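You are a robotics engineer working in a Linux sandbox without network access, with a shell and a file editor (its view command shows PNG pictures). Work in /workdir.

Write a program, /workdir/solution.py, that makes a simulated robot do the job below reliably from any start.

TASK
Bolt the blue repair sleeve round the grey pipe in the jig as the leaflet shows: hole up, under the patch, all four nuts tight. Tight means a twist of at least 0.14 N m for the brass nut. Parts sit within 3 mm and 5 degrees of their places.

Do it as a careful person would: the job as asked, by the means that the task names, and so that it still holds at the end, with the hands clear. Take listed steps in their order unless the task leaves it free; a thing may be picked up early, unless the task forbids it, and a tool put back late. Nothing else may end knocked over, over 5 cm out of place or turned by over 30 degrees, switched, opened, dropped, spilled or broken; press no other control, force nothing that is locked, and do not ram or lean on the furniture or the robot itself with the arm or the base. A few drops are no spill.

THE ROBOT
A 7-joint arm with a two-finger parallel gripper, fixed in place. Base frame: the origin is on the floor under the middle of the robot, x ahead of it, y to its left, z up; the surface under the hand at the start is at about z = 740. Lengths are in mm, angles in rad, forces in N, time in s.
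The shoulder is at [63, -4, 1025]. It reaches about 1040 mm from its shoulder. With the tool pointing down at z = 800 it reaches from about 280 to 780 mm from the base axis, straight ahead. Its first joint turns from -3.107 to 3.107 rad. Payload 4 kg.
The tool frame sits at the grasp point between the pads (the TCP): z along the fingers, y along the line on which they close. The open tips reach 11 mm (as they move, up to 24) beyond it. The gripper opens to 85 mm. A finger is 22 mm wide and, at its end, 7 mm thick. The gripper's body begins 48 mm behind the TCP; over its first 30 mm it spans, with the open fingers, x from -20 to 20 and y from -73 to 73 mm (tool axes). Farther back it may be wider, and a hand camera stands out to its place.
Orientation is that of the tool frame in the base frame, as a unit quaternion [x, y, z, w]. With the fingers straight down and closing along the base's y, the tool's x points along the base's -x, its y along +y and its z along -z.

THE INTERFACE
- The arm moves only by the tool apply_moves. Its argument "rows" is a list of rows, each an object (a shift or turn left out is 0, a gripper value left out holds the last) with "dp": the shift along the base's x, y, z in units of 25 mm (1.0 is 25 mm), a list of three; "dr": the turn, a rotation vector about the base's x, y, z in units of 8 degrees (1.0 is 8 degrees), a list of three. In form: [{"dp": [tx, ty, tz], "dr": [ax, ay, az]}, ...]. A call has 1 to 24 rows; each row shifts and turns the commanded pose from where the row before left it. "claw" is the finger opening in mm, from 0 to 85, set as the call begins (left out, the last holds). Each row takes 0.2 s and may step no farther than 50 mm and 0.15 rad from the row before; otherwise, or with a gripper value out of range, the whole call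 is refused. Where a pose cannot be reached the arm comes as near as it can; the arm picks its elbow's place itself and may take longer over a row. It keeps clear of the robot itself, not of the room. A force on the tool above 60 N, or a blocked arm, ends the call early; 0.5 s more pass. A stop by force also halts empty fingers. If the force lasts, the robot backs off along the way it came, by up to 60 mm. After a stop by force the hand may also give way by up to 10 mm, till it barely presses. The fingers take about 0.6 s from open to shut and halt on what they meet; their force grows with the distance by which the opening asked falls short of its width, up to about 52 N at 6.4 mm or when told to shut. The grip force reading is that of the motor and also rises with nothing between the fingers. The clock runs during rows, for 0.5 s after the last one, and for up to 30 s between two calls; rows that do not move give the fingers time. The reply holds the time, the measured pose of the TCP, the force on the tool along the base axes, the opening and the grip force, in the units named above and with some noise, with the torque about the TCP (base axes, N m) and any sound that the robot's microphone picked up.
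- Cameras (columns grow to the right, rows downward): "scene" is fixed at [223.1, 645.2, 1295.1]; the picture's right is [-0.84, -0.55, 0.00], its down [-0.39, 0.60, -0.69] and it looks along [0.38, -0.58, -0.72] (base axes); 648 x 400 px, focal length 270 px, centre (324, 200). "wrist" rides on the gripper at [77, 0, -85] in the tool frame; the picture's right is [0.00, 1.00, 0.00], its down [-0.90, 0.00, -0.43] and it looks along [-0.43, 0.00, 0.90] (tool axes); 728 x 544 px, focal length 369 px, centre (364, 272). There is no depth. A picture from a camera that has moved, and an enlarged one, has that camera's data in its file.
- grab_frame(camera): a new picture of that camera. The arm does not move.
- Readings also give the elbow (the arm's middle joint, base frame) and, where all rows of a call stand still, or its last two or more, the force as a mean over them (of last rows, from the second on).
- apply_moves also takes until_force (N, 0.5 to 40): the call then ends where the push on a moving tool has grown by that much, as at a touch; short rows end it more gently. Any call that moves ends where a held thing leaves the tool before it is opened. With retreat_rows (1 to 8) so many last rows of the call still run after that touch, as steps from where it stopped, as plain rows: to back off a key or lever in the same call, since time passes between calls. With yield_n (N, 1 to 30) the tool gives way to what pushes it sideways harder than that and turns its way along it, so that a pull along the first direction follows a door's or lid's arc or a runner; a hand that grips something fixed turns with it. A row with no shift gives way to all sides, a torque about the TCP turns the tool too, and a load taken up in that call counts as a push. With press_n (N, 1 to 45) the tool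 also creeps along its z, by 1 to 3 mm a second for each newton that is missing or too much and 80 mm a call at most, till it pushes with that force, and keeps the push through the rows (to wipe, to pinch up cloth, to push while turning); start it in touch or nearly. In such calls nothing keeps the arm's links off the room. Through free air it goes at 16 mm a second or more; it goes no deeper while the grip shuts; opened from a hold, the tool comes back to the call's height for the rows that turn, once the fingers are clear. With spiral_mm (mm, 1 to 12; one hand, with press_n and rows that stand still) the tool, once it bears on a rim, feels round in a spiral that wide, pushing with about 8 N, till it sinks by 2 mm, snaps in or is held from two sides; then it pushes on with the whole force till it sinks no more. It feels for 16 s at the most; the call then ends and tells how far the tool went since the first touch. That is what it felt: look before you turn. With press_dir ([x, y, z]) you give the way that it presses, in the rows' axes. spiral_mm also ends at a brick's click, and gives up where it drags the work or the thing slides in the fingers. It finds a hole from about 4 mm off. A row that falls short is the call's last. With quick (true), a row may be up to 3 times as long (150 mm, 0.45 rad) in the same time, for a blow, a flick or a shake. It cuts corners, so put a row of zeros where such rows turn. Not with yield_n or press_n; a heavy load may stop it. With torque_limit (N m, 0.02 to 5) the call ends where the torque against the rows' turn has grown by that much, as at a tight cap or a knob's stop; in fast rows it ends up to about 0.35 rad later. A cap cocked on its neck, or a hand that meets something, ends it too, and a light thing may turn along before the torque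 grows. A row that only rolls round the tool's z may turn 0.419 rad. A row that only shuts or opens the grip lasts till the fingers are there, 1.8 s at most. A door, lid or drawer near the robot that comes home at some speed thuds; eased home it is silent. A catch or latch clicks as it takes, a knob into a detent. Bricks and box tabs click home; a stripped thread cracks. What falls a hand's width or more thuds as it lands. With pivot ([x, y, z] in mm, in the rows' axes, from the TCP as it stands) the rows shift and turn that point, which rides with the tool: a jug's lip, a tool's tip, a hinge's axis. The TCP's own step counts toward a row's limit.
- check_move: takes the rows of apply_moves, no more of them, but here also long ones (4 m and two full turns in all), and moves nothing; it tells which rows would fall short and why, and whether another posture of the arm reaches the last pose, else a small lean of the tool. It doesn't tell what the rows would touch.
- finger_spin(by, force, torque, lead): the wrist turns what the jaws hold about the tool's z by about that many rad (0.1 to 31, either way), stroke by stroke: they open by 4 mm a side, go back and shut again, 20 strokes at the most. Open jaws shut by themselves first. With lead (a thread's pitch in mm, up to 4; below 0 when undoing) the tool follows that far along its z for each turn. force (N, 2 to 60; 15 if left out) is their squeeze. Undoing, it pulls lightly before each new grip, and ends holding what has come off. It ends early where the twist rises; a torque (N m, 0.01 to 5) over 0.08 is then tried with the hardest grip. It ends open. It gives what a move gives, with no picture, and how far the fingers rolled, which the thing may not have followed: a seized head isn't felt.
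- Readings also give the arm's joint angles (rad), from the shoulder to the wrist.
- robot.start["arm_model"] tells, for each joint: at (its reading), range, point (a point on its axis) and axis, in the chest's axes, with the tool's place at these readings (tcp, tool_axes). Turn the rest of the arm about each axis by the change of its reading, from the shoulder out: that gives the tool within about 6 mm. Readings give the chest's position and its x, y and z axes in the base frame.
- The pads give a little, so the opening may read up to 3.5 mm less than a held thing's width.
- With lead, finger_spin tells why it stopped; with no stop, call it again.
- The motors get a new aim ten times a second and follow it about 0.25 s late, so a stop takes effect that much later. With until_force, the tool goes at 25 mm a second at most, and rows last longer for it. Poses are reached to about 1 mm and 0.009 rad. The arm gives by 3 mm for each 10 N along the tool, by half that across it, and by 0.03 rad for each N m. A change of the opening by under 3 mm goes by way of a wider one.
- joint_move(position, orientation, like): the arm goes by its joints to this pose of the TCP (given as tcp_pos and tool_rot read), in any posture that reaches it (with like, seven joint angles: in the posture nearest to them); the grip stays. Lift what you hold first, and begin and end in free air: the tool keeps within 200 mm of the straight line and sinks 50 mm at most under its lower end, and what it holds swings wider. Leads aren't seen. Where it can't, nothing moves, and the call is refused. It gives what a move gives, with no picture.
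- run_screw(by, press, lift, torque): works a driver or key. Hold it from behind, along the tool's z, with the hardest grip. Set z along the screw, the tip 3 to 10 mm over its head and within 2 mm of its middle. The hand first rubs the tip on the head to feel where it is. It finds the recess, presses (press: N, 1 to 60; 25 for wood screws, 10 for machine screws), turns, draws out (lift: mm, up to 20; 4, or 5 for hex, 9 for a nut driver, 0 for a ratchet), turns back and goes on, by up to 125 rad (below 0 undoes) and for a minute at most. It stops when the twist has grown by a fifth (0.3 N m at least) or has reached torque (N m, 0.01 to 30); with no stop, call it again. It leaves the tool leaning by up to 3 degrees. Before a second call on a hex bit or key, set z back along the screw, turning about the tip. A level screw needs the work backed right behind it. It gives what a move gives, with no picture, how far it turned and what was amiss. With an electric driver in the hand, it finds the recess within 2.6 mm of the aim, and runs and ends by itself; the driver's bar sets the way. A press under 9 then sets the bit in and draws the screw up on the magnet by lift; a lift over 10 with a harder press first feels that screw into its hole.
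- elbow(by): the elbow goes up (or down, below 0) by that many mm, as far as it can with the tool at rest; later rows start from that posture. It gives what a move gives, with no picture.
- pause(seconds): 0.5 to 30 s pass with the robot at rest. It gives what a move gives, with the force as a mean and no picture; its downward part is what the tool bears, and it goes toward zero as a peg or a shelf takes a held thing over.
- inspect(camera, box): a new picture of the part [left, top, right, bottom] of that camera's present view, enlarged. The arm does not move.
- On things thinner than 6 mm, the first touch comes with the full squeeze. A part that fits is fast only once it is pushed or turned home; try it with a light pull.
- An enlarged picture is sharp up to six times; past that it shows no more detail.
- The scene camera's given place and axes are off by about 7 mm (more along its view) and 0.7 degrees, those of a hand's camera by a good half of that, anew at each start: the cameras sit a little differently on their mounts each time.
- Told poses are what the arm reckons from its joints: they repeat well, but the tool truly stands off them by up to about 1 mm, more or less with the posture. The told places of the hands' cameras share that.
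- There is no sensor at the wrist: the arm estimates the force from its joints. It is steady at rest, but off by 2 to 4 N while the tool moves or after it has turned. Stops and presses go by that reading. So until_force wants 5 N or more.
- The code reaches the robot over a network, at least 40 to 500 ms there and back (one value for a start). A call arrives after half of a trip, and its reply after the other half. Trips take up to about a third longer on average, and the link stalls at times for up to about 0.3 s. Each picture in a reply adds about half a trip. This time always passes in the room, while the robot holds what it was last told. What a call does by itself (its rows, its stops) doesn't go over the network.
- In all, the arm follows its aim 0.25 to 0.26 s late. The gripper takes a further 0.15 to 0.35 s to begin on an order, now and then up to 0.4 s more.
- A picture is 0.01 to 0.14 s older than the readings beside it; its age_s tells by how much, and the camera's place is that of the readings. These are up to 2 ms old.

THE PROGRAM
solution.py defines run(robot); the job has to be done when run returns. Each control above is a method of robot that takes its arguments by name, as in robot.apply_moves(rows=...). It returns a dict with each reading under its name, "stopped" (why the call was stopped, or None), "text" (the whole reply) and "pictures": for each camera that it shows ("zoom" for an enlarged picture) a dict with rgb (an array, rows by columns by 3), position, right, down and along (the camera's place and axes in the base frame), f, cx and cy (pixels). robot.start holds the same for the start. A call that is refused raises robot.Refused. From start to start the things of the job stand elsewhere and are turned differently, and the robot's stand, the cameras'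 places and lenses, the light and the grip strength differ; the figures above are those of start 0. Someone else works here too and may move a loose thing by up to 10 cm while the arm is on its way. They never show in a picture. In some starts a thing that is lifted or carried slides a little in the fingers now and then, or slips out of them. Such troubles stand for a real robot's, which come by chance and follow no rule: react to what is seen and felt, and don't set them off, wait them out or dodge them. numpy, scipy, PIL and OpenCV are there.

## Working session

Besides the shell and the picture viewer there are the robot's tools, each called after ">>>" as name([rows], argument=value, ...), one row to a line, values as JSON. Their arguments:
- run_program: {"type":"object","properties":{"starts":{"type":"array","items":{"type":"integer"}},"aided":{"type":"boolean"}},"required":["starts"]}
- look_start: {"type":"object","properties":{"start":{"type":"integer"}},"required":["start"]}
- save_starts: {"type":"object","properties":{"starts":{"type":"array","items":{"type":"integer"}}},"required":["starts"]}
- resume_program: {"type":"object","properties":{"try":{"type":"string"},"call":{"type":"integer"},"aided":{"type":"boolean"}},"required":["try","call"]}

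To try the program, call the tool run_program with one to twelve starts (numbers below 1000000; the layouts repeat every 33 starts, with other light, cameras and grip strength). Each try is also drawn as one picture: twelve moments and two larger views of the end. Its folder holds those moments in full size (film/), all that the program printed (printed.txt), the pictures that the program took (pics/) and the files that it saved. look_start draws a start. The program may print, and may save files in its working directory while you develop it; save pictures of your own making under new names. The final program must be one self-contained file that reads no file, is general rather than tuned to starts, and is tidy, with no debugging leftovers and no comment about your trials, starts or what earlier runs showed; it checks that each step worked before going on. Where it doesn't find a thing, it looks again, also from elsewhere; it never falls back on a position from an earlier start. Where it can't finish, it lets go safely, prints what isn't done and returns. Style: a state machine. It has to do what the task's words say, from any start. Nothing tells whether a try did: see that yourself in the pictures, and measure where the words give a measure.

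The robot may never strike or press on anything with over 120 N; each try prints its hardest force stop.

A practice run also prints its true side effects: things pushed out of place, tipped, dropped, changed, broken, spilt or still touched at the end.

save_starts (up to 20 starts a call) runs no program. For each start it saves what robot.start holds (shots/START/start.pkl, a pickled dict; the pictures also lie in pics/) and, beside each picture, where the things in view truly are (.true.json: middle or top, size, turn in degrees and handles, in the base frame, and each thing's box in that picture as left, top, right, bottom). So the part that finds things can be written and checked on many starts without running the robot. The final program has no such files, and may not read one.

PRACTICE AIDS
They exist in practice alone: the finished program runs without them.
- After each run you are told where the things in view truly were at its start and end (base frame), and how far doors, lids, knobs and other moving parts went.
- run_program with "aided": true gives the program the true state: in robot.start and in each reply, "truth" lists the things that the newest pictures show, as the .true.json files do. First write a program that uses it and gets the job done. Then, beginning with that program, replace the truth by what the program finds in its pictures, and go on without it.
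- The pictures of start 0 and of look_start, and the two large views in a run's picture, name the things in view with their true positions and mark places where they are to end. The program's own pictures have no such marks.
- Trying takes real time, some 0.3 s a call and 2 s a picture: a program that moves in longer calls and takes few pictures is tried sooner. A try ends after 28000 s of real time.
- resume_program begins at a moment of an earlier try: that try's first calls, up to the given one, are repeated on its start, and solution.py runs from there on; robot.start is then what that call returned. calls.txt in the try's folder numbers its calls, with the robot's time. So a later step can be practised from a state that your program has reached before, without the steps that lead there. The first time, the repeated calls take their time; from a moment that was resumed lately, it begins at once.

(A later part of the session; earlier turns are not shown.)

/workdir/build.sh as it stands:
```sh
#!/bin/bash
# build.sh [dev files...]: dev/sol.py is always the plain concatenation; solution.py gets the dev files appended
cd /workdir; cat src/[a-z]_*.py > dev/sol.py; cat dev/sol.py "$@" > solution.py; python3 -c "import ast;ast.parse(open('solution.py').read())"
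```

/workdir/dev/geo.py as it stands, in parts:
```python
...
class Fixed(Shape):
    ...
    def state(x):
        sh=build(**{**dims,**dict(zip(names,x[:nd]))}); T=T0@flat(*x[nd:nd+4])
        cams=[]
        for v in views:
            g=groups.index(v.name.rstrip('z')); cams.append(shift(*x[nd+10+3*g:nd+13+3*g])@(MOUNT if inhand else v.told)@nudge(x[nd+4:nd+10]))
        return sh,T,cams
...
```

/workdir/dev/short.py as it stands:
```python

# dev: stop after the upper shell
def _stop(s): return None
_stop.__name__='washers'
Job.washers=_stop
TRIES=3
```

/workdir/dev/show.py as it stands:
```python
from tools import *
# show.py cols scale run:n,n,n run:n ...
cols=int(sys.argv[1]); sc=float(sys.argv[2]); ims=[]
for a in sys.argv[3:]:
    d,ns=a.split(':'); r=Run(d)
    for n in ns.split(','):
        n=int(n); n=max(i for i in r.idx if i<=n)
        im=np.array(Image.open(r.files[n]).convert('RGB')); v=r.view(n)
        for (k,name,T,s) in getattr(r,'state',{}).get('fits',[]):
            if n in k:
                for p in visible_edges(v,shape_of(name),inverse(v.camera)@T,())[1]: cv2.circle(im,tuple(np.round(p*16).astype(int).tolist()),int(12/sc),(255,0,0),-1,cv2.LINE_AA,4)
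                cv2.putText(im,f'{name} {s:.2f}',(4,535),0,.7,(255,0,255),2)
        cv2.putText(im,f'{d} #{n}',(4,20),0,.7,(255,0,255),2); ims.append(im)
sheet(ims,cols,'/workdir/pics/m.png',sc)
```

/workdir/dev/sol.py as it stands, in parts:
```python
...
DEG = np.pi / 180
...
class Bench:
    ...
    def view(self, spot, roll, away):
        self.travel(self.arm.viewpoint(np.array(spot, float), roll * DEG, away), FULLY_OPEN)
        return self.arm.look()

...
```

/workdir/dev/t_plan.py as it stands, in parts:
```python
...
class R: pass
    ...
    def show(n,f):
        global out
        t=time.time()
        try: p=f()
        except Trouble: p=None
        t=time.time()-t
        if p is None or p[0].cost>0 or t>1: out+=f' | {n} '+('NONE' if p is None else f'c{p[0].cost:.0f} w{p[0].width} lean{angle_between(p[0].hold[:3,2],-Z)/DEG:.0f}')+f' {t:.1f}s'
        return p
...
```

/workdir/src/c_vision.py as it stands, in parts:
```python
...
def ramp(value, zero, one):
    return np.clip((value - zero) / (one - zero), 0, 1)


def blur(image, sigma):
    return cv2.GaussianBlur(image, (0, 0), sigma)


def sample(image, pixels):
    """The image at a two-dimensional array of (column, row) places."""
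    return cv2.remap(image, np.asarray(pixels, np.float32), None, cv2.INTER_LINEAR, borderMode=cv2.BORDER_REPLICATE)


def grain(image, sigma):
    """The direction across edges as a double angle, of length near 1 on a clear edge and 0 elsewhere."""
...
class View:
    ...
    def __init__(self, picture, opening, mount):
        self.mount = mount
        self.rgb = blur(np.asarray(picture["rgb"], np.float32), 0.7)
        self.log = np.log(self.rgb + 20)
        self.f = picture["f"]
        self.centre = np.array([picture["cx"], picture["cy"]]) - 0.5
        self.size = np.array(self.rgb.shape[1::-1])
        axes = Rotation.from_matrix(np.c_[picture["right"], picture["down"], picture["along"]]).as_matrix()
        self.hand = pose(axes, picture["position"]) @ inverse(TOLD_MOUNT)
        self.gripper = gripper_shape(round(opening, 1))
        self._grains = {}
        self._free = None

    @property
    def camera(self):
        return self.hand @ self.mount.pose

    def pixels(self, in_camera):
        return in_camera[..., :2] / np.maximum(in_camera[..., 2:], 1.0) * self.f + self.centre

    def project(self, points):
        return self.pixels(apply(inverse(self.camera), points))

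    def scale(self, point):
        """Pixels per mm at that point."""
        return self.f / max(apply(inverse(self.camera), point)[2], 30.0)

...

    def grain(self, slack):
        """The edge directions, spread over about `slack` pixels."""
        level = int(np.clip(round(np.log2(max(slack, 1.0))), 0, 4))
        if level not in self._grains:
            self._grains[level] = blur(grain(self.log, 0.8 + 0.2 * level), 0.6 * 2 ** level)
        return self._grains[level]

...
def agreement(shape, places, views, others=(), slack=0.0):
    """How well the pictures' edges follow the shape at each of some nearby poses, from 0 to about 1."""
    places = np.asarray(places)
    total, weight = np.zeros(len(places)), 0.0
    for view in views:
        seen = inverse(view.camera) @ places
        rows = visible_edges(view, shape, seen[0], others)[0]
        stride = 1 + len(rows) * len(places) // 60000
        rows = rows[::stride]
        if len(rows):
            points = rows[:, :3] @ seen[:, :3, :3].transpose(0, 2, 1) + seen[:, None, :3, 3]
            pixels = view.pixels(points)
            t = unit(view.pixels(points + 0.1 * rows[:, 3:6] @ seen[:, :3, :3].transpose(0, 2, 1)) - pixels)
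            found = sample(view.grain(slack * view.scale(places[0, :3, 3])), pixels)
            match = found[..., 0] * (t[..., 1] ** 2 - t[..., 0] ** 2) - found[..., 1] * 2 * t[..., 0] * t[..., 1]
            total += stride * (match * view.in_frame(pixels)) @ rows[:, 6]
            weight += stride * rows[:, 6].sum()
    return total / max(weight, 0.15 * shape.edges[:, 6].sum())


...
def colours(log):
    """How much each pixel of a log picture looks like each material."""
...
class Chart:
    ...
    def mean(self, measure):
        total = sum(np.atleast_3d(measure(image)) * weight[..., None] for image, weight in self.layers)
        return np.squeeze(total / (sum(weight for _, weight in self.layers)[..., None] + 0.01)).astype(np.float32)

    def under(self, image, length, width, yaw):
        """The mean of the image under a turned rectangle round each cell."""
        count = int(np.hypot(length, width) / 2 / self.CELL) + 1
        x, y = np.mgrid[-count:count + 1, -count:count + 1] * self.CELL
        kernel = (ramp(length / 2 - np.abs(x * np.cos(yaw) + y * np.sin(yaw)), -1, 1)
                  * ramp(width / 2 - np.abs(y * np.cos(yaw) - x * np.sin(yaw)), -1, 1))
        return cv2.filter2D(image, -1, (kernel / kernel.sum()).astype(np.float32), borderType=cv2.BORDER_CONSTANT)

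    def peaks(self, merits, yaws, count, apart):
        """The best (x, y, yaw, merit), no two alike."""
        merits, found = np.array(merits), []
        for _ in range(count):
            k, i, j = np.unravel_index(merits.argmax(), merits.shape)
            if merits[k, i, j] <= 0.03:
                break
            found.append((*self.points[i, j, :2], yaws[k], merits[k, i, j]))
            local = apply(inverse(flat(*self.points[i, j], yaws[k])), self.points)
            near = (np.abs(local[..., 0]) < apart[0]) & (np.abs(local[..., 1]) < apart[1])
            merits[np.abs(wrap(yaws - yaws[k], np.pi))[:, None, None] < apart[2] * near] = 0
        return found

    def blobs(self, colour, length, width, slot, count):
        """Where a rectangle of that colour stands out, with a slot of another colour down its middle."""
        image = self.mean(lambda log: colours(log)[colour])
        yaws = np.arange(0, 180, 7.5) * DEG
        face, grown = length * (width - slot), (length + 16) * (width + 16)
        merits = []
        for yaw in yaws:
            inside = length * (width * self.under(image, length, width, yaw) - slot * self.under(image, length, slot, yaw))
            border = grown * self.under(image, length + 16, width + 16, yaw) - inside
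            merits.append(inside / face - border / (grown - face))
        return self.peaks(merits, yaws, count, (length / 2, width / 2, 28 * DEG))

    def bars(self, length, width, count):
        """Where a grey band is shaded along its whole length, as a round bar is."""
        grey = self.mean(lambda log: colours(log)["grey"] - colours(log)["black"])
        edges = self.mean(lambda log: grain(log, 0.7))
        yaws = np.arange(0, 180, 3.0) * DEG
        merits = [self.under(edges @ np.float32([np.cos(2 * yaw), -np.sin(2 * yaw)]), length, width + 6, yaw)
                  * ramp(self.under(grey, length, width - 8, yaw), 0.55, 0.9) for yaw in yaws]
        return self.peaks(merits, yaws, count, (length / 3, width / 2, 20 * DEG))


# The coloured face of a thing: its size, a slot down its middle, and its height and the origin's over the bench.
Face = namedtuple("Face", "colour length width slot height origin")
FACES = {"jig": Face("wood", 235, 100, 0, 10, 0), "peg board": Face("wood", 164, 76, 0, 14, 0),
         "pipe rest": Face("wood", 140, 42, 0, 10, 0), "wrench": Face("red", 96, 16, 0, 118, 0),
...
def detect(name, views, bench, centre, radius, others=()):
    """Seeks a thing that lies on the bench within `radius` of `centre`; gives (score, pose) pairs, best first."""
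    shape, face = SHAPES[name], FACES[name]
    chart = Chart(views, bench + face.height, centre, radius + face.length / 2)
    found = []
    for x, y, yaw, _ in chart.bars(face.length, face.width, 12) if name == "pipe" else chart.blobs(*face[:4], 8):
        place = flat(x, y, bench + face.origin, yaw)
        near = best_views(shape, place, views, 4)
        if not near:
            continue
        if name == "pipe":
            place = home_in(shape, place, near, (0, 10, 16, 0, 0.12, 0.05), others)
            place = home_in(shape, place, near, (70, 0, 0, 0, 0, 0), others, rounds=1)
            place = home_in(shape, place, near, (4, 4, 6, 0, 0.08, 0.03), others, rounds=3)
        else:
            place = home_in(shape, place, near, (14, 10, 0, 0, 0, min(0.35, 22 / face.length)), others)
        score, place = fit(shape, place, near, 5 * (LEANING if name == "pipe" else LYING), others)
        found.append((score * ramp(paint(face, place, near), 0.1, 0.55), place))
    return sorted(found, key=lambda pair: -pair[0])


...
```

>>> run_program(starts=[0,1,3,4,5,6,7,8,11,13,15,20], aided=true)

```text
start 0: the program ran to its end; ended at 216 s after 49 calls; force stops 0; side effects: none; picture: runs/008_start0/film.png
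truly, at the start (base frame, mm): studded lower shell middle [441.0, 131.0, 766.0], turned 142.0 degrees; holed grey pipe middle [416.0, 507.0, 753.0], turned 16.0 degrees; rubber patch middle [408.0, 389.0, 748.0], turned 34.0 degrees; arched upper shell middle [585.0, 101.0, 750.0], turned -78.0 degrees; thick washer middle [516.0, 374.0, 767.0], turned -82.0 degrees; thick washer middle [521.0, 334.0, 767.0], turned -82.0 degrees; thick washer middle [527.0, 295.0, 767.0], turned -82.0 degrees; thick washer middle [533.0, 255.0, 767.0], turned -82.0 degrees; brass nut middle [476.0, 368.0, 771.0], turned -82.0 degrees; brass nut middle [482.0, 328.0, 771.0], turned -82.0 degrees; brass nut middle [488.0, 289.0, 771.0], turned -82.0 degrees; brass nut middle [493.0, 249.0, 771.0], turned -82.0 degrees; peg board middle [504.0, 312.0, 755.0], turned -82.0 degrees; purple drip tube middle [379.0, 550.0, 744.0]; pipe rest middle [545.0, 512.0, 752.0], turned 21.0 degrees; purple plug middle [481.0, 558.0, 747.0], turned -72.0 degrees
truly, at the end (base frame, mm): holed grey pipe middle [416.0, 507.0, 753.0], turned 16.0 degrees; rubber patch middle [408.0, 389.0, 748.0], turned 34.0 degrees; arched upper shell middle [585.0, 101.0, 750.0], turned -78.0 degrees; thick washer middle [516.0, 374.0, 767.0], turned -82.0 degrees; thick washer middle [521.0, 334.0, 767.0], turned -82.0 degrees; thick washer middle [527.0, 295.0, 767.0], turned -82.0 degrees; brass nut middle [476.0, 368.0, 771.0], turned -82.0 degrees; brass nut middle [482.0, 328.0, 771.0], turned -82.0 degrees; brass nut middle [488.0, 289.0, 771.0], turned -82.0 degrees; brass nut middle [493.0, 249.0, 771.0], turned -82.0 degrees; purple drip tube middle [379.0, 550.0, 744.0]; purple plug middle [481.0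, 558.0, 747.0], turned -72.0 degrees; purple plug middle [466.0, 604.0, 747.0], turned -72.0 degrees; pipe rest middle [545.0, 512.0, 752.0], turned 21.0 degrees; orange drip tube middle [462.0, 656.0, 744.0]; peg board middle [504.0, 312.0, 755.0], turned -82.0 degrees
pipe: no grip on the pipe is free
pipe: no grip on the pipe is free
pipe: no grip on the pipe is free
Not finished. Done so far: lower shell

start 1: the program did not end by itself; ended at 48 s after 27 calls; force stops 0; side effects: none; picture: runs/008_start1/film.png
truly, at the start (base frame, mm): studded lower shell middle [396.0, 80.0, 766.0], turned -40.0 degrees; holed grey pipe middle [455.0, 220.0, 753.0], turned 87.0 degrees; rubber patch middle [371.0, 385.0, 748.0], turned -68.0 degrees; arched upper shell middle [558.0, 60.0, 750.0], turned -180.0 degrees; thick washer middle [421.0, 288.0, 767.0], turned -112.0 degrees; thick washer middle [407.0, 251.0, 767.0], turned -112.0 degrees; thick washer middle [392.0, 214.0, 767.0], turned -112.0 degrees; thick washer middle [377.0, 177.0, 767.0], turned -112.0 degrees; brass nut middle [384.0, 303.0, 771.0], turned -112.0 degrees; brass nut middle [369.0, 266.0, 771.0], turned -112.0 degrees; brass nut middle [355.0, 229.0, 771.0], turned -112.0 degrees; brass nut middle [340.0, 192.0, 771.0], turned -112.0 degrees; peg board middle [381.0, 240.0, 755.0], turned -112.0 degrees; tee socket wrench middle [656.0, 80.0, 808.0], turned -74.0 degrees; wrench block middle [656.0, 80.0, 760.0], turned -74.0 degrees; pipe rest middle [560.0, 430.0, 752.0], turned 0.0 degrees
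truly, at the end (base frame, mm): studded lower shell middle [396.0, 80.0, 766.0], turned -40.0 degrees; holed grey pipe middle [455.0, 220.0, 753.0], turned 87.0 degrees; rubber patch middle [371.0, 385.0, 748.0], turned -68.0 degrees; arched upper shell middle [558.0, 60.0, 750.0], turned -180.0 degrees; tee socket wrench middle [656.0, 80.0, 808.0], turned -74.0 degrees; wrench block middle [656.0, 80.0, 760.0], turned -74.0 degrees; peg board middle [381.0, 240.0, 755.0], turned -112.0 degrees; pipe rest middle [560.0, 430.0, 752.0], turned 0.0 degrees; sleeve leaflet middle [842.0, 312.0, 873.0], turned -85.0 degrees; purple plug middle [511.0, 490.0, 747.0], turned -90.0 degrees; purple plug middle [511.0, 538.0, 747.0], turned -90.0 degrees; purple drip tube middle [412.0, 514.0, 744.0]; orange plug middle [511.0, 582.0, 747.0], turned -90.0 degrees; orange drip tube middle [412.0, 606.0, 744.0]

start 3: the program ran to its end; ended at 848 s after 330 calls; force stops 0; side effects: none; picture: runs/008_start3/film.png
truly, at the start (base frame, mm): studded lower shell middle [599.0, 126.0, 766.0], turned 160.0 degrees; holed grey pipe middle [577.0, 280.0, 753.0], turned 103.0 degrees; rubber patch middle [805.0, 343.0, 748.0], turned -145.0 degrees; arched upper shell middle [700.0, 98.0, 750.0], turned -170.0 degrees; thick washer middle [518.0, 357.0, 767.0], turned -90.0 degrees; thick washer middle [518.0, 317.0, 767.0], turned -90.0 degrees; thick washer middle [518.0, 277.0, 767.0], turned -90.0 degrees; thick washer middle [518.0, 237.0, 767.0], turned -90.0 degrees; brass nut middle [478.0, 357.0, 771.0], turned -90.0 degrees; brass nut middle [478.0, 317.0, 771.0], turned -90.0 degrees; brass nut middle [478.0, 277.0, 771.0], turned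 -90.0 degrees; brass nut middle [478.0, 237.0, 771.0], turned -90.0 degrees; peg board middle [498.0, 297.0, 755.0], turned -90.0 degrees; purple drip tube middle [562.0, 564.0, 744.0]
truly, at the end (base frame, mm): studded lower shell middle [706.0, 280.0, 776.0], turned 90.0 degrees; holed grey pipe middle [708.0, 286.0, 780.0], turned 88.0 degrees; rubber patch middle [805.0, 343.0, 748.0], turned -145.0 degrees; arched upper shell middle [700.0, 98.0, 750.0], turned -170.0 degrees; thick washer middle [518.0, 357.0, 767.0], turned -90.0 degrees; thick washer middle [518.0, 317.0, 767.0], turned -90.0 degrees; thick washer middle [518.0, 277.0, 767.0], turned -90.0 degrees; thick washer middle [518.0, 237.0, 767.0], turned -90.0 degrees; brass nut middle [478.0, 357.0, 771.0], turned -90.0 degrees; brass nut middle [478.0, 317.0, 771.0], turned -90.0 degrees; brass nut middle [478.0, 277.0, 771.0], turned -90.0 degrees; brass nut middle [478.0, 237.0, 771.0], turned -90.0 degrees; tee socket wrench middle [824.0, 76.0, 808.0], turned -74.0 degrees; peg board middle [498.0, 297.0, 755.0], turned -90.0 degrees; pipe rest middle [710.0, 480.0, 752.0], turned 0.0 degrees; wrench block middle [824.0, 76.0, 760.0], turned -74.0 degrees
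hole_up: the arm stopped (out of reach)
hole_up: the pipe is not where it was seen
hole_up: the pipe is not where it was seen
Not finished. Done so far: lower shell, pipe

start 4: the program did not end by itself; ended at 49 s after 27 calls; force stops 0; side effects: none; picture: runs/008_start4/film.png
truly, at the start (base frame, mm): studded lower shell middle [450.0, 76.0, 766.0], turned 16.0 degrees; holed grey pipe middle [590.0, 627.0, 756.0], turned -12.0 degrees; rubber patch middle [760.0, 305.0, 748.0], turned 34.0 degrees; arched upper shell middle [582.0, 107.0, 750.0], turned -50.0 degrees; thick washer middle [537.0, 348.0, 767.0], turned -89.0 degrees; thick washer middle [538.0, 308.0, 767.0], turned -89.0 degrees; thick washer middle [539.0, 268.0, 767.0], turned -89.0 degrees; thick washer middle [539.0, 228.0, 767.0], turned -89.0 degrees; brass nut middle [497.0, 347.0, 771.0], turned -89.0 degrees; brass nut middle [498.0, 307.0, 771.0], turned -89.0 degrees; brass nut middle [499.0, 267.0, 771.0], turned -89.0 degrees; brass nut middle [499.0, 227.0, 771.0], turned -89.0 degrees; tee socket wrench middle [722.0, 83.0, 808.0], turned -118.0 degrees; wrench block middle [722.0, 83.0, 760.0], turned -118.0 degrees; peg board middle [518.0, 288.0, 755.0], turned -89.0 degrees
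truly, at the end (base frame, mm): studded lower shell middle [450.0, 76.0, 766.0], turned 16.0 degrees; holed grey pipe middle [590.0, 627.0, 756.0], turned -12.0 degrees; rubber patch middle [760.0, 305.0, 748.0], turned 34.0 degrees; arched upper shell middle [582.0, 107.0, 750.0], turned -50.0 degrees; thick washer middle [539.0, 268.0, 767.0], turned -89.0 degrees; thick washer middle [539.0, 228.0, 767.0], turned -89.0 degrees; tee socket wrench middle [722.0, 83.0, 808.0], turned -118.0 degrees; peg board middle [518.0, 288.0, 755.0], turned -89.0 degrees; wrench block middle [722.0, 83.0, 760.0], turned -118.0 degrees; sleeve leaflet middle [930.0, 267.0, 873.0], turned -90.0 degrees; pipe rest middle [639.0, 517.0, 752.0], turned -24.0 degrees; purple drip tube middle [539.0, 654.0, 744.0]

start 5: the program ran to its end; ended at 260 s after 109 calls; force stops 0; side effects: none; picture: runs/008_start5/film.png
truly, at the start (base frame, mm): studded lower shell middle [597.0, 61.0, 766.0], turned -50.0 degrees; holed grey pipe middle [495.0, 455.0, 753.0], turned 105.0 degrees; rubber patch middle [477.0, 398.0, 748.0], turned 97.0 degrees; arched upper shell middle [792.0, 282.0, 750.0], turned 11.0 degrees; tee socket wrench middle [735.0, 49.0, 808.0], turned -103.0 degrees
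truly, at the end (base frame, mm): studded lower shell middle [706.0, 230.0, 776.0], turned -90.0 degrees; holed grey pipe middle [705.0, 229.0, 772.0], turned 90.0 degrees; arched upper shell middle [706.0, 230.0, 782.0], turned 90.0 degrees; thick washer middle [557.0, 286.0, 767.0], turned -94.0 degrees; thick washer middle [554.0, 246.0, 767.0], turned -94.0 degrees; thick washer middle [551.0, 206.0, 767.0], turned -94.0 degrees; thick washer middle [548.0, 166.0, 767.0], turned -94.0 degrees; brass nut middle [511.0, 209.0, 771.0], turned -94.0 degrees; brass nut middle [508.0, 169.0, 771.0], turned -94.0 degrees; tee socket wrench middle [735.0, 49.0, 808.0], turned -103.0 degrees; wrench block middle [735.0, 49.0, 760.0], turned -103.0 degrees; peg board middle [533.0, 228.0, 755.0], turned -94.0 degrees; pipe rest middle [710.0, 430.0, 752.0], turned 0.0 degrees; sleeve leaflet middle [975.0, 227.0, 873.0], turned -95.0 degrees; purple plug middle [661.0, 490.0, 747.0], turned -90.0 degrees; purple plug middle [661.0, 538.0, 747.0], turned -90.0 degrees

start 6: the program ran to its end; ended at 430 s after 204 calls; force stops 0; side effects: none; picture: runs/008_start6/film.png
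truly, at the start (base frame, mm): studded lower shell middle [472.0, 133.0, 766.0], turned -123.0 degrees; holed grey pipe middle [730.0, 343.0, 753.0], turned -78.0 degrees; rubber patch middle [499.0, 457.0, 748.0], turned 77.0 degrees; arched upper shell middle [616.0, 89.0, 750.0], turned 49.0 degrees; thick washer middle [498.0, 373.0, 767.0], turned -72.0 degrees; thick washer middle [510.0, 334.0, 767.0], turned -72.0 degrees; thick washer middle [523.0, 296.0, 767.0], turned -72.0 degrees; thick washer middle [535.0, 258.0, 767.0], turned -72.0 degrees; brass nut middle [460.0, 361.0, 771.0], turned -72.0 degrees; brass nut middle [472.0, 322.0, 771.0], turned -72.0 degrees; brass nut middle [484.0, 284.0, 771.0], turned -72.0 degrees; brass nut middle [496.0, 246.0, 771.0], turned -72.0 degrees; tee socket wrench middle [751.0, 142.0, 808.0], turned -77.0 degrees; wrench block middle [751.0, 142.0, 760.0], turned -77.0 degrees; peg board middle [497.0, 309.0, 755.0], turned -72.0 degrees
truly, at the end (base frame, mm): studded lower shell middle [655.0, 280.0, 776.0], turned -90.0 degrees; holed grey pipe middle [655.0, 280.0, 772.0], turned -90.0 degrees; rubber patch middle [655.0, 281.0, 780.0], turned 90.0 degrees; arched upper shell middle [655.0, 281.0, 782.0], turned 90.0 degrees; thick washer middle [498.0, 373.0, 767.0], turned -72.0 degrees; thick washer middle [510.0, 334.0, 767.0], turned -72.0 degrees; thick washer middle [523.0, 296.0, 767.0], turned -72.0 degrees; thick washer middle [535.0, 258.0, 767.0], turned -72.0 degrees; brass nut middle [460.0, 361.0, 771.0], turned -72.0 degrees; brass nut middle [472.0, 322.0, 771.0], turned -72.0 degrees; brass nut middle [484.0, 284.0, 771.0], turned -72.0 degrees; brass nut middle [496.0, 246.0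, 771.0], turned -72.0 degrees; tee socket wrench middle [751.0, 142.0, 808.0], turned -77.0 degrees; peg board middle [497.0, 309.0, 755.0], turned -72.0 degrees; wrench block middle [751.0, 142.0, 760.0], turned -77.0 degrees; pipe rest middle [660.0, 481.0, 752.0], turned -1.0 degrees
patch: the arm stopped (stopped in row 7: the held thing left the tool; the commanded pose is now the measured one)

start 7: the program ran to its end; ended at 339 s after 170 calls; force stops 0; side effects: none; picture: runs/008_start7/film.png
truly, at the start (base frame, mm): studded lower shell middle [564.0, 184.0, 766.0], turned 1.0 degrees; holed grey pipe middle [523.0, 588.0, 768.0], turned -144.0 degrees; rubber patch middle [485.0, 555.0, 748.0], turned -90.0 degrees; arched upper shell middle [651.0, 157.0, 750.0], turned 164.0 degrees; thick washer middle [515.0, 440.0, 767.0], turned -90.0 degrees; thick washer middle [515.0, 400.0, 767.0], turned -90.0 degrees; thick washer middle [515.0, 360.0, 767.0], turned -90.0 degrees; thick washer middle [515.0, 320.0, 767.0], turned -90.0 degrees; brass nut middle [475.0, 440.0, 771.0], turned -90.0 degrees; brass nut middle [475.0, 400.0, 771.0], turned -90.0 degrees; brass nut middle [475.0, 360.0, 771.0], turned -90.0 degrees; brass nut middle [475.0, 320.0, 771.0], turned -90.0 degrees
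truly, at the end (base frame, mm): studded lower shell middle [655.0, 380.0, 776.0], turned 90.0 degrees; holed grey pipe middle [655.0, 379.0, 772.0], turned -90.0 degrees; rubber patch middle [655.0, 382.0, 781.0], turned -90.0 degrees; arched upper shell middle [654.0, 381.0, 782.0], turned 90.0 degrees; thick washer middle [515.0, 440.0, 767.0], turned -90.0 degrees; thick washer middle [515.0, 400.0, 767.0], turned -90.0 degrees; thick washer middle [515.0, 360.0, 767.0], turned -90.0 degrees; thick washer middle [515.0, 320.0, 767.0], turned -90.0 degrees; brass nut middle [475.0, 400.0, 771.0], turned -90.0 degrees; brass nut middle [475.0, 360.0, 771.0], turned -90.0 degrees; brass nut middle [475.0, 320.0, 771.0], turned -90.0 degrees; peg board middle [495.0, 380.0, 755.0], turned -90.0 degrees; tee socket wrench middle [745.0, 185.0, 808.0], turned -90.0 degrees; pipe rest middle [660.0, 580.0, 752.0], turned 0.0 degrees; wrench block middle [745.0, 185.0, 760.0], turned -90.0 degrees; sleeve leaflet middle [904.0, 380.0, 873.0], turned -90.0 degrees

start 8: the program ran to its end; ended at 158 s after 57 calls; force stops 0; side effects: none; picture: runs/008_start8/film.png
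truly, at the start (base frame, mm): studded lower shell middle [383.0, 75.0, 766.0], turned 166.0 degrees; holed grey pipe middle [552.0, 240.0, 770.0], turned -24.0 degrees; rubber patch middle [409.0, 416.0, 748.0], turned -27.0 degrees; arched upper shell middle [517.0, 53.0, 750.0], turned -151.0 degrees; thick washer middle [415.0, 306.0, 767.0], turned -88.0 degrees; thick washer middle [416.0, 266.0, 767.0], turned -88.0 degrees; thick washer middle [418.0, 226.0, 767.0], turned -88.0 degrees; brass nut middle [375.0, 305.0, 771.0], turned -88.0 degrees; brass nut middle [376.0, 265.0, 771.0], turned -88.0 degrees; brass nut middle [378.0, 225.0, 771.0], turned -88.0 degrees; brass nut middle [379.0, 185.0, 771.0], turned -88.0 degrees; peg board middle [397.0, 246.0, 755.0], turned -88.0 degrees; purple drip tube middle [412.0, 514.0, 744.0]; orange drip tube middle [412.0, 606.0, 744.0]; purple plug middle [511.0, 490.0, 747.0], turned -90.0 degrees; purple plug middle [511.0, 538.0, 747.0], turned -90.0 degrees
truly, at the end (base frame, mm): studded lower shell middle [383.0, 75.0, 766.0], turned 166.0 degrees; holed grey pipe middle [552.0, 240.0, 770.0], turned -24.0 degrees; rubber patch middle [409.0, 416.0, 748.0], turned -27.0 degrees; arched upper shell middle [517.0, 53.0, 750.0], turned -151.0 degrees; thick washer middle [415.0, 306.0, 767.0], turned -88.0 degrees; thick washer middle [416.0, 266.0, 767.0], turned -88.0 degrees; brass nut middle [375.0, 305.0, 771.0], turned -88.0 degrees; brass nut middle [379.0, 185.0, 771.0], turned -88.0 degrees; tee socket wrench middle [630.0, 76.0, 808.0], turned -99.0 degrees; wrench block middle [630.0, 76.0, 760.0], turned -99.0 degrees; sleeve leaflet middle [832.0, 314.0, 873.0], turned -100.0 degrees
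survey: the jig is not to be seen
survey: the jig is not to be seen
survey: the jig is not to be seen
Not finished. Done so far: nothing

start 11: the program ran to its end; ended at 403 s after 199 calls; force stops 0; side effects: none; picture: runs/008_start11/film.png
truly, at the start (base frame, mm): studded lower shell middle [396.0, 1.0, 766.0], turned -145.0 degrees; holed grey pipe middle [504.0, 405.0, 758.0], turned -83.0 degrees; rubber patch middle [391.0, 310.0, 748.0], turned 150.0 degrees; arched upper shell middle [539.0, -9.0, 750.0], turned -112.0 degrees; thick washer middle [462.0, 231.0, 767.0], turned -88.0 degrees; thick washer middle [463.0, 191.0, 767.0], turned -88.0 degrees; thick washer middle [464.0, 151.0, 767.0], turned -88.0 degrees; thick washer middle [465.0, 111.0, 767.0], turned -88.0 degrees; brass nut middle [422.0, 230.0, 771.0], turned -88.0 degrees; brass nut middle [423.0, 190.0, 771.0], turned -88.0 degrees; brass nut middle [424.0, 150.0, 771.0], turned -88.0 degrees; brass nut middle [425.0, 110.0, 771.0], turned -88.0 degrees; peg board middle [444.0, 171.0, 755.0], turned -88.0 degrees; purple drip tube middle [348.0, 392.0, 744.0]; purple plug middle [449.0, 406.0, 747.0], turned -68.0 degrees; pipe rest middle [516.0, 368.0, 752.0], turned 21.0 degrees
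truly, at the end (base frame, mm): studded lower shell middle [556.0, 180.0, 776.0], turned -90.0 degrees; holed grey pipe middle [558.0, 177.0, 780.0], turned -88.0 degrees; rubber patch middle [391.0, 310.0, 748.0], turned 150.0 degrees; arched upper shell middle [539.0, -9.0, 750.0], turned -112.0 degrees; thick washer middle [462.0, 231.0, 767.0], turned -88.0 degrees; thick washer middle [463.0, 191.0, 767.0], turned -88.0 degrees; thick washer middle [464.0, 151.0, 767.0], turned -88.0 degrees; thick washer middle [465.0, 111.0, 767.0], turned -88.0 degrees; brass nut middle [423.0, 190.0, 771.0], turned -88.0 degrees; brass nut middle [424.0, 150.0, 771.0], turned -88.0 degrees; brass nut middle [425.0, 110.0, 771.0], turned -88.0 degrees; peg board middle [444.0, 171.0, 755.0], turned -88.0 degrees; tee socket wrench middle [650.0, 19.0, 808.0], turned -94.0 degrees; wrench block middle [650.0, 19.0, 760.0], turned -94.0 degrees; pipe rest middle [516.0, 368.0, 752.0], turned 21.0 degrees; purple drip tube middle [348.0, 392.0, 744.0]
lower_shell: the lower shell does not go down into its place
lower_shell: the lower shell does not go down into its place
hole_up: the pipe does not sit well in the fingers
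hole_up: the pipe does not sit well in the fingers
hole_up: the fingers met something on their way to the pipe
Not finished. Done so far: lower shell, pipe

start 13: the program did not end by itself; ended at 42 s after 27 calls; force stops 0; side effects: none; picture: runs/008_start13/film.png
truly, at the start (base frame, mm): studded lower shell middle [426.0, 104.0, 766.0], turned 49.0 degrees; holed grey pipe middle [592.0, 337.0, 763.0], turned -164.0 degrees; rubber patch middle [437.0, 493.0, 748.0], turned -177.0 degrees; arched upper shell middle [560.0, 97.0, 750.0], turned 55.0 degrees; thick washer middle [435.0, 430.0, 767.0], turned -89.0 degrees; thick washer middle [436.0, 390.0, 767.0], turned -89.0 degrees; thick washer middle [437.0, 350.0, 767.0], turned -89.0 degrees; thick washer middle [438.0, 310.0, 767.0], turned -89.0 degrees; brass nut middle [395.0, 429.0, 771.0], turned -89.0 degrees; brass nut middle [396.0, 389.0, 771.0], turned -89.0 degrees; brass nut middle [397.0, 349.0, 771.0], turned -89.0 degrees; brass nut middle [398.0, 309.0, 771.0], turned -89.0 degrees; tee socket wrench middle [661.0, 71.0, 808.0], turned -95.0 degrees; peg board middle [416.0, 370.0, 755.0], turned -89.0 degrees; wrench block middle [661.0, 71.0, 760.0], turned -95.0 degrees; pipe rest middle [610.0, 480.0, 752.0], turned 0.0 degrees
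truly, at the end (base frame, mm): studded lower shell middle [426.0, 104.0, 766.0], turned 49.0 degrees; holed grey pipe middle [592.0, 337.0, 763.0], turned -164.0 degrees; rubber patch middle [437.0, 493.0, 748.0], turned -177.0 degrees; arched upper shell middle [560.0, 97.0, 750.0], turned 55.0 degrees; tee socket wrench middle [661.0, 71.0, 808.0], turned -95.0 degrees; wrench block middle [661.0, 71.0, 760.0], turned -95.0 degrees; pipe rest middle [610.0, 480.0, 752.0], turned 0.0 degrees; peg board middle [416.0, 370.0, 755.0], turned -89.0 degrees; sleeve leaflet middle [873.0, 337.0, 873.0], turned -91.0 degrees; purple drip tube middle [462.0, 564.0, 744.0]; orange drip tube middle [462.0, 656.0, 744.0]

start 15: the program ran to its end; ended at 273 s after 122 calls; force stops 0; side effects: none; picture: runs/008_start15/film.png
truly, at the start (base frame, mm): studded lower shell middle [453.0, 116.0, 766.0], turned 106.0 degrees; holed grey pipe middle [751.0, 312.0, 753.0], turned -94.0 degrees; rubber patch middle [678.0, 602.0, 748.0], turned 179.0 degrees; arched upper shell middle [560.0, 126.0, 750.0], turned -85.0 degrees; thick washer middle [547.0, 430.0, 767.0], turned -86.0 degrees; thick washer middle [550.0, 390.0, 767.0], turned -86.0 degrees; thick washer middle [552.0, 350.0, 767.0], turned -86.0 degrees; thick washer middle [555.0, 310.0, 767.0], turned -86.0 degrees; brass nut middle [507.0, 427.0, 771.0], turned -86.0 degrees; brass nut middle [510.0, 387.0, 771.0], turned -86.0 degrees; brass nut middle [512.0, 347.0, 771.0], turned -86.0 degrees; brass nut middle [515.0, 307.0, 771.0], turned -86.0 degrees
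truly, at the end (base frame, mm): studded lower shell middle [655.0, 330.0, 776.0], turned 90.0 degrees; holed grey pipe middle [655.0, 329.0, 772.0], turned -90.0 degrees; rubber patch middle [650.0, 571.0, 748.0], turned 180.0 degrees; arched upper shell middle [560.0, 126.0, 750.0], turned -85.0 degrees; thick washer middle [547.0, 430.0, 767.0], turned -86.0 degrees; purple plug middle [611.0, 591.0, 747.0], turned -90.0 degrees; pipe rest middle [661.0, 526.0, 752.0], turned -2.0 degrees; purple plug middle [611.0, 638.0, 747.0], turned -90.0 degrees; orange plug middle [611.0, 682.0, 747.0], turned -90.0 degrees; purple drip tube middle [512.0, 614.0, 744.0]; orange plug middle [611.0, 730.0, 747.0], turned -90.0 degrees; orange drip tube middle [512.0, 706.0, 744.0]; peg board middle [531.0, 369.0, 755.0], turned -86.0 degrees; white drip tube middle [512.0, 798.0, 744.0]; sleeve leaflet middle [937.0, 348.0, 873.0], turned -81.0 degrees; tee socket wrench middle [662.0, 158.0, 808.0], turned -81.0 degrees
patch: the fingers met something on their way to the patch
patch: the fingers met something on their way to the patch
patch: the fingers met something on their way to the patch
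Not finished. Done so far: lower shell, pipe, hole up

start 20: the program ran to its end; ended at 307 s after 84 calls; force stops 0; side effects: none; picture: runs/008_start20/film.png
truly, at the start (base frame, mm): studded lower shell middle [546.0, 36.0, 766.0], turned -92.0 degrees; holed grey pipe middle [710.0, 229.0, 770.0], turned -1.0 degrees; rubber patch middle [626.0, 360.0, 748.0], turned -166.0 degrees; arched upper shell middle [683.0, 51.0, 750.0], turned -61.0 degrees; thick washer middle [552.0, 377.0, 767.0], turned -91.0 degrees; thick washer middle [552.0, 337.0, 767.0], turned -91.0 degrees; thick washer middle [551.0, 297.0, 767.0], turned -91.0 degrees; thick washer middle [551.0, 257.0, 767.0], turned -91.0 degrees; brass nut middle [512.0, 378.0, 771.0], turned -91.0 degrees; brass nut middle [512.0, 338.0, 771.0], turned -91.0 degrees; brass nut middle [511.0, 298.0, 771.0], turned -91.0 degrees; brass nut middle [511.0, 258.0, 771.0], turned -91.0 degrees; peg board middle [531.0, 318.0, 755.0], turned -91.0 degrees; tee socket wrench middle [827.0, 16.0, 808.0], turned -93.0 degrees; wrench block middle [827.0, 16.0, 760.0], turned -93.0 degrees
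truly, at the end (base frame, mm): studded lower shell middle [705.0, 231.0, 776.0], turned -90.0 degrees; holed grey pipe middle [713.0, 295.0, 763.0], turned 6.0 degrees; rubber patch middle [626.0, 360.0, 748.0], turned -166.0 degrees; arched upper shell middle [683.0, 51.0, 750.0], turned -61.0 degrees; thick washer middle [552.0, 377.0, 767.0], turned -91.0 degrees; thick washer middle [552.0, 337.0, 767.0], turned -91.0 degrees; thick washer middle [551.0, 297.0, 767.0], turned -91.0 degrees; thick washer middle [551.0, 257.0, 767.0], turned -91.0 degrees; brass nut middle [512.0, 378.0, 771.0], turned -91.0 degrees; brass nut middle [512.0, 338.0, 771.0], turned -91.0 degrees; brass nut middle [511.0, 298.0, 771.0], turned -91.0 degrees; brass nut middle [511.0, 258.0, 771.0], turned -91.0 degrees; peg board middle [531.0, 318.0, 755.0], turned -91.0 degrees; tee socket wrench middle [827.0, 16.0, 808.0], turned -93.0 degrees; pipe rest middle [710.0, 430.0, 752.0], turned 0.0 degrees; sleeve leaflet middle [970.0, 321.0, 873.0], turned -92.0 degrees
survey: the jig is not to be seen
survey: the jig is not to be seen
pipe: no grip on the pipe is free
pipe: no grip on the pipe is free
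pipe: no grip on the pipe is free
Not finished. Done so far: lower shell
```

```bash
cd /workdir
cat runs/008_start1/printed.txt; for s in 1 4 13; do grep -v "^  #" runs/008_start$s/log.txt | cut -c1-170| tail -3; done; free -m; cat /sys/fs/cgroup/memory.max 2>/dev/null; dmesg 2>/dev/null | tail -5; nproc
```

```text
DETECT pipe [0.42, 0.4, 0.37, 0.28] [455.1 218.3 751.4] yaw 86.7 tilt 0.2 truth [455.0, 220.0, 753.0] 87 tilt 149 d=1.7 6.0s
DETECT patch [0.68, 0.68, 0.68, 0.44] [370.8 383.4 736.6] yaw 112.1 tilt 0.0 truth [371.0, 385.0, 748.0] -68 tilt 0 d=1.6 17.1s
DETECT upper shell [0.57, 0.57, 0.57, 0.21] [557.8 58.6 738.1] yaw 0.3 tilt 0.0 truth [558.0, 60.0, 750.0] -180 tilt 0 d=1.4 2.8s
DETECT peg board [0.56, 0.41, 0.41, 0.4] [516.3 288.2 738.6] yaw 91.3 tilt 0.0 truth [518.0, 288.0, 755.0] -89 tilt 0 d=1.7 2.4s
DETECT wrench [0.68, 0.64, 0.64, 0.34] [721.5 84.0 737.7] yaw 62.2 tilt 0.0 truth [722.0, 83.0, 760.0] -118 tilt 0 d=1.1 1.7s
DETECT lower shell [0.57, 0.57, 0.57, 0.18] [449.1 76.4 737.5] yaw 15.7 tilt 0.0 truth [450.0, 76.0, 766.0] 16 tilt 0 d=0.9 3.1s
DETECT lower shell [0.41, 0.36, 0.19, 0.09] [428.2 105.0 738.7] yaw 49.1 tilt 0.0 truth [426.0, 104.0, 766.0] 49 tilt 0 d=2.4 3.5s
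DETECT pipe [0.49, 0.48, 0.27, 0.26] [594.2 337.7 761.8] yaw 15.5 tilt 0.2 truth [592.0, 337.0, 763.0] -164 tilt 52 d=2.3 6.4s
DETECT patch [0.74, 0.74, 0.69, 0.2] [438.9 494.4 736.8] yaw 2.8 tilt 0.0 truth [437.0, 493.0, 748.0] -177 tilt 0 d=2.4 1.7s
               total        used        free      shared  buff/cache   available
Mem:            3984         348        3608          13         248        3636
Swap:              0           0           0
2
```

```bash
cd /workdir; python3 - <<'E'
p='src/c_vision.py'; s=open(p).read()
s=s.replace('''    return cv2.remap(image, np.asarray(pixels, np.float32), None, cv2.INTER_LINEAR, borderMode=cv2.BORDER_REPLICATE)''','''    return np.float32(cv2.remap(image, np.float32(pixels), None, cv2.INTER_LINEAR, borderMode=cv2.BORDER_REPLICATE))''')
s=s.replace('''        self.rgb = blur(np.asarray(picture["rgb"], np.float32), 0.7)
        self.log = np.log(self.rgb + 20)
''','''        self.rgb = blur(np.asarray(picture["rgb"], np.uint8), 0.7)
''')
s=s.replace('''    @property
    def camera(self):''','''    @property
    def log(self):
        return cv2.LUT(self.rgb, np.log(np.arange(20, 276, dtype=np.float32)))

    @property
    def camera(self):''')
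s=s.replace('''    def grain(self, slack):
        """The edge directions, spread over about `slack` pixels."""''','''    def grain(self, pixels, slack):
        """The edge directions at the pixels, gathered from about `slack` pixels round them."""''')
s=s.replace('''            self._grains[level] = blur(grain(self.log, 0.8 + 0.2 * level), 0.6 * 2 ** level)
        return self._grains[level]''','''            self._grains[level] = np.uint8(128.5 + 127 * blur(grain(self.log, 0.8 + 0.2 * level), 0.6 * 2 ** level))
        return (sample(self._grains[level], pixels) - 128) / 127''')
s=s.replace("sample(view.grain(slack * view.scale(places[0, :3, 3])), pixels)","view.grain(pixels, slack * view.scale(places[0, :3, 3]))")
s=s.replace('''        merits, found = np.array(merits), []''','''        merits, found = np.array([np.uint8(255 * np.clip(merit(yaw), 0, 1)) for yaw in yaws]), []''')
s=s.replace("def peaks(self, merits, yaws","def peaks(self, merit, yaws").replace("merits[k, i, j] <= 0.03","merits[k, i, j] < 8")
s=s.replace('''"""The best (x, y, yaw, merit), no two alike."""''','''"""The (x, y, yaw) at which the images merit(yaw) are highest, no two alike."""''').replace("yaws[k], merits[k, i, j]))","yaws[k]))").replace("for x, y, yaw, _ in chart","for x, y, yaw in chart")
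a=s.index('    def blobs'); b=s.index('# The coloured face')
s=s[:a]+'''    def blobs(self, colour, length, width, slot, count):
        """Where a rectangle of that colour stands out, with a slot of another colour down its middle."""
        image = self.mean(lambda log: colours(log)[colour])
        face, grown = length * (width - slot), (length + 16) * (width + 16)

        def merit(yaw):
            inside = length * (width * self.under(image, length, width, yaw) - slot * self.under(image, length, slot, yaw))
            border = grown * self.under(image, length + 16, width + 16, yaw) - inside
            return inside / face - border / (grown - face)

        return self.peaks(merit, np.arange(0, 180, 7.5) * DEG, count, (length / 2, width / 2, 28 * DEG))

    def bars(self, length, width, count):
        """Where a grey band is shaded along its whole length, as a round bar is."""
        grey = self.mean(lambda log: colours(log)["grey"] - colours(log)["black"])
        edges = self.mean(lambda log: grain(log, 0.7))

        def merit(yaw):
            shaded = self.under(edges @ np.float32([np.cos(2 * yaw), -np.sin(2 * yaw)]), length, width + 6, yaw)
            return shaded * ramp(self.under(grey, length, width - 8, yaw), 0.55, 0.9)

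        return self.peaks(merit, np.arange(0, 180, 3.0) * DEG, count, (length / 3, width / 2, 20 * DEG))


'''+s[b:]
open(p,'w').write(s)
E
./build.sh; L(){ grep -v "^  #" runs/008_start$1/log.txt | sed 's/  */ /g; s/\.0,/,/g; s/\.0\]/]/g' | cut -c1-190; }; for s in 0 1 3 4 5 6 7 8 11 13 15 20; do echo "== $s"; L $s | grep "^DETECT jig\|^DETECT pipe" | cut -c8-125 | head -4;  L $s | grep CAL | tail -2 | cut -c1-100; done
```

```text
== 0
jig [0.43, 0.07, 0.07, 0.05] [604.8 276.9 739.5] yaw 90.0 tilt 0.0 truth - 3.2s
pipe [0.36, 0.32, 0.31, 0.3] [415.3 511.9 744.7] yaw 13.4 tilt 2.3 truth [416, 507, 753] 16 tilt 113 d=4.9 21.0s
pipe rest [0.41, 0.2, 0.16, 0.13] [545.8 511.1 739.4] yaw 21.2 tilt 0.0 truth [545, 512, 752] 21 tilt 0 d=1.2 3.4s
CAL [605.4 279.3 738.4] yaw 90.0 tilt 0.0 0.62 mount [ 0.97 -0.77 1.56] [ 0.19 0.03 -0.03] 16.0s
CAL [605.4 279.3 739] yaw 90.0 tilt 0.0 0.62 mount [ 0.98 -0.51 1.01] [ 0.19 0.03 -0.03] 0.5s
== 1
jig [0.33, 0.09, 0.08, 0.08] [555.7 226.5 739.3] yaw 90.3 tilt 0.0 truth - 3.3s
pipe [0.42, 0.4, 0.37, 0.28] [455.1 218.3 751.4] yaw 86.7 tilt 0.2 truth [455, 220, 753] 87 tilt 149 d=1.7 6.0s
CAL [555.0 229.1 737.9] yaw 90.1 tilt 0.0 0.63 mount [ 0.28 0.28 -2.82] [-0.46 -0.38 0.24] 1.3s
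CAL [555.0 229.1 738.6] yaw 90.1 tilt 0.0 0.63 mount [ 0.31 0.58 -3.48] [-0.46 -0.39 0.25] 0.5s
== 3
jig [0.4, 0.1, 0.1, 0.09] [707.9 280.6 739.7] yaw 90.2 tilt 0.0 truth - 3.1s
pipe [0.48, 0.43, 0.41, 0.29] [577.4 278.8 755.8] yaw 103.0 tilt 0.5 truth [577, 280, 753] 103 tilt 104 d=1.2 8.1s
pipe rest [0.41, 0.18, 0.18, 0.17] [709.9 481.0 742.4] yaw -0.0 tilt 0.0 truth [710, 480, 752] 0 tilt 0 d=1.0 3.3s
pipe [0.57, 0.29, 0.29, 0.25] [708.5 285.5 781.9] yaw 88.3 tilt 4.7 truth [708, 286, 780] 88 tilt 112 d=0.7 4.6s
CAL [705.4 279.5 742.3] yaw 90.1 tilt 0.0 0.63 mount [ 2.59 1.32 -5.15] [0.18 0.06 0.12] 1.4s
CAL [705.4 279.5 742.4] yaw 90.1 tilt 0.0 0.63 mount [ 2.57 1.38 -5.3 ] [0.18 0.06 0.11] 0.4s
== 4
jig [0.38, 0.1, 0.1, 0.08] [654.3 276.5 740.1] yaw 89.9 tilt 0.0 truth - 3.6s
CAL [653.7 280.6 738.2] yaw 90.2 tilt 0.0 0.65 mount [ 0.93 2.31 -4.01] [-0.02 -0.22 -0.12] 1.2s
CAL [653.7 280.6 738] yaw 90.2 tilt 0.0 0.65 mount [ 0.92 2.22 -3.84] [-0.02 -0.22 -0.12] 14.4s
== 5
jig [0.41, 0.09, 0.08, 0.07] [701.1 229.3 740.8] yaw 89.9 tilt 0.0 truth - 3.2s
pipe [0.47, 0.47, 0.28, 0.28] [495.2 453.1 750] yaw 105.3 tilt 0.1 truth [495, 455, 753] 105 tilt 7 d=1.9 19.9s
pipe rest [0.4, 0.34, 0.33, 0.17] [710.5 429.5 737.8] yaw -0.0 tilt 0.0 truth [710, 430, 752] 0 tilt 0 d=0.7 2.8s
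CAL [705.1 228.4 738.3] yaw 90.0 tilt 0.0 0.64 mount [-2.63 -2.36 1.8 ] [ 0.11 -0.2 -0.13] 1.3s
CAL [705.1 228.4 738.1] yaw 90.0 tilt 0.0 0.64 mount [-2.63 -2.43 1.93] [ 0.11 -0.2 -0.13] 0.6s
== 6
jig [0.37, 0.09, 0.08, 0.06] [653.3 278.3 740.5] yaw 89.9 tilt 0.0 truth - 3.1s
pipe [0.39, 0.38, 0.3, 0.27] [734.5 344.3 754.8] yaw 101.6 tilt 0.1 truth [730, 343, 753] -78 tilt 1 d=4.7 8.2s
pipe rest [0.38, 0.34, 0.28, 0.26] [661.2 481.8 740] yaw -0.4 tilt 0.0 truth [660, 480, 752] 0 tilt 0 d=2.2 3.4s
CAL [656.1 280.7 740.4] yaw 90.0 tilt 0.0 0.64 mount [-2.66 -1.78 6.45] [0.01 0.04 0.19] 1.4s
CAL [656.1 280.7 740.3] yaw 90.0 tilt 0.0 0.64 mount [-2.65 -1.79 6.48] [0.01 0.03 0.19] 0.4s
== 7
jig [0.37, 0.08, 0.08, 0.08] [652.2 377.8 740.6] yaw 90.3 tilt 0.0 truth - 3.5s
pipe [0.44, 0.27, 0.25, 0.24] [522.0 588.4 769.9] yaw 35.9 tilt 0.4 truth [523, 588, 768] -144 tilt 7 d=1.1 5.7s
pipe rest [0.38, 0.19, 0.17, 0.14] [659.0 580.4 742.6] yaw 0.1 tilt 0.0 truth [660, 580, 752] 0 tilt 0 d=1.1 3.6s
CAL [654.6 379.7 742.7] yaw 90.2 tilt 0.0 0.63 mount [-2.14 3.41 -0.68] [ 0.37 -0.2 0.05] 1.1s
CAL [654.6 379.7 742.7] yaw 90.2 tilt 0.0 0.63 mount [-2.14 3.42 -0.69] [ 0.37 -0.2 0.05] 0.5s
== 8
jig [0.19, 0.08, 0.06, 0.05] [551.1 233.8 740] yaw 90.1 tilt 0.0 truth - 18.3s
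jig [0.22, 0.08, 0.06, 0.06] [557.4 232.5 739.6] yaw 90.2 tilt 0.0 truth - 17.3s
jig [0.23, 0.09, 0.07, 0.06] [556.2 232.9 739.6] yaw 90.0 tilt 0.0 truth - 3.6s
== 11
jig [0.53, 0.11, 0.1, 0.09] [555.0 179.3 739.8] yaw 90.0 tilt 0.0 truth - 18.1s
pipe [0.44, 0.44, 0.39, 0.28] [504.3 404.7 753.5] yaw 97.4 tilt 3.0 truth [504, 405, 758] -83 tilt 97 d=0.4 8.1s
pipe rest [0.33, 0.29, 0.2, 0.2] [515.9 368.2 736] yaw 21.5 tilt 0.0 truth [516, 368, 752] 21 tilt 0 d=0.2 3.3s
pipe [0.6, 0.37, 0.3, 0.28] [556.8 178.0 774.7] yaw 91.0 tilt 4.7 truth [556, 178, 779] -89 tilt 156 d=0.8 4.1s
CAL [555.1 180.3 736.6] yaw 90.2 tilt 0.0 0.61 mount [-1.06 -1.64 4.87] [-0.13 0.24 -0.06] 0.9s
CAL [555.1 180.3 735.5] yaw 90.2 tilt 0.0 0.61 mount [-1.09 -2.13 5.9 ] [-0.13 0.24 -0.07] 0.4s
== 13
jig [0.42, 0.08, 0.06, 0.06] [606.7 282.8 739.3] yaw 90.0 tilt 0.0 truth - 3.6s
pipe [0.49, 0.48, 0.27, 0.26] [594.2 337.7 761.8] yaw 15.5 tilt 0.2 truth [592, 337, 763] -164 tilt 52 d=2.3 6.4s
CAL [606.6 281.0 738.9] yaw 90.0 tilt 0.0 0.61 mount [1.74 3.17 1.08] [ 0.23 -0.29 -0.09] 1.3s
CAL [606.6 281.0 738.9] yaw 90.0 tilt 0.0 0.61 mount [1.77 3.18 1.04] [ 0.23 -0.3 -0.08] 0.5s
== 15
jig [0.48, 0.13, 0.12, 0.07] [653.8 329.2 739.4] yaw 90.0 tilt 0.0 truth - 3.5s
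pipe [0.46, 0.44, 0.4, 0.36] [749.0 305.0 758.6] yaw 86.6 tilt 6.6 truth [751, 312, 753] -94 tilt 11 d=7.3 19.9s
pipe rest [0.37, 0.37, 0.31, 0.13] [688.0 280.7 739.9] yaw 90.1 tilt 0.0 truth [660, 530, 752] 0 tilt 0 d=250.9 3.6s
pipe [0.51, 0.47, 0.32, 0.31] [745.4 310.8 752.6] yaw 85.6 tilt 0.3 truth [751, 312, 753] -94 tilt 11 d=5.7 5.1s
CAL [654.0 328.3 739.3] yaw 90.1 tilt 0.0 0.63 mount [-0.5 0.42 0.75] [-0.09 0.04 -0.11] 1.3s
CAL [654.0 328.3 740] yaw 90.1 tilt 0.0 0.63 mount [-0.52 0.68 0.2 ] [-0.09 0.05 -0.12] 0.6s
== 20
jig [0.22, 0.14, 0.06, 0.06] [702.4 225.9 739.6] yaw 89.7 tilt 0.0 truth - 3.3s
jig [0.23, 0.14, 0.07, 0.04] [702.7 227.4 740] yaw 89.7 tilt 0.0 truth - 3.1s
jig [0.29, 0.13, 0.06, 0.06] [703.8 227.3 740.2] yaw 89.7 tilt 0.0 truth - 3.0s
pipe [0.32, 0.31, 0.28, 0.27] [770.5 555.2 743.9] yaw 89.3 tilt 0.5 truth [710, 229, 770] -1 tilt 0 d=331.8 7.7s
CAL [703.9 229.9 741.3] yaw 89.9 tilt 0.0 0.50 mount [-1.05 3.4 -3.97] [-0.08 -0.14 -0.44] 1.4s
CAL [703.9 229.9 741.1] yaw 89.9 tilt 0.0 0.50 mount [-1.04 3.33 -3.83] [-0.08 -0.14 -0.44] 0.6s
```

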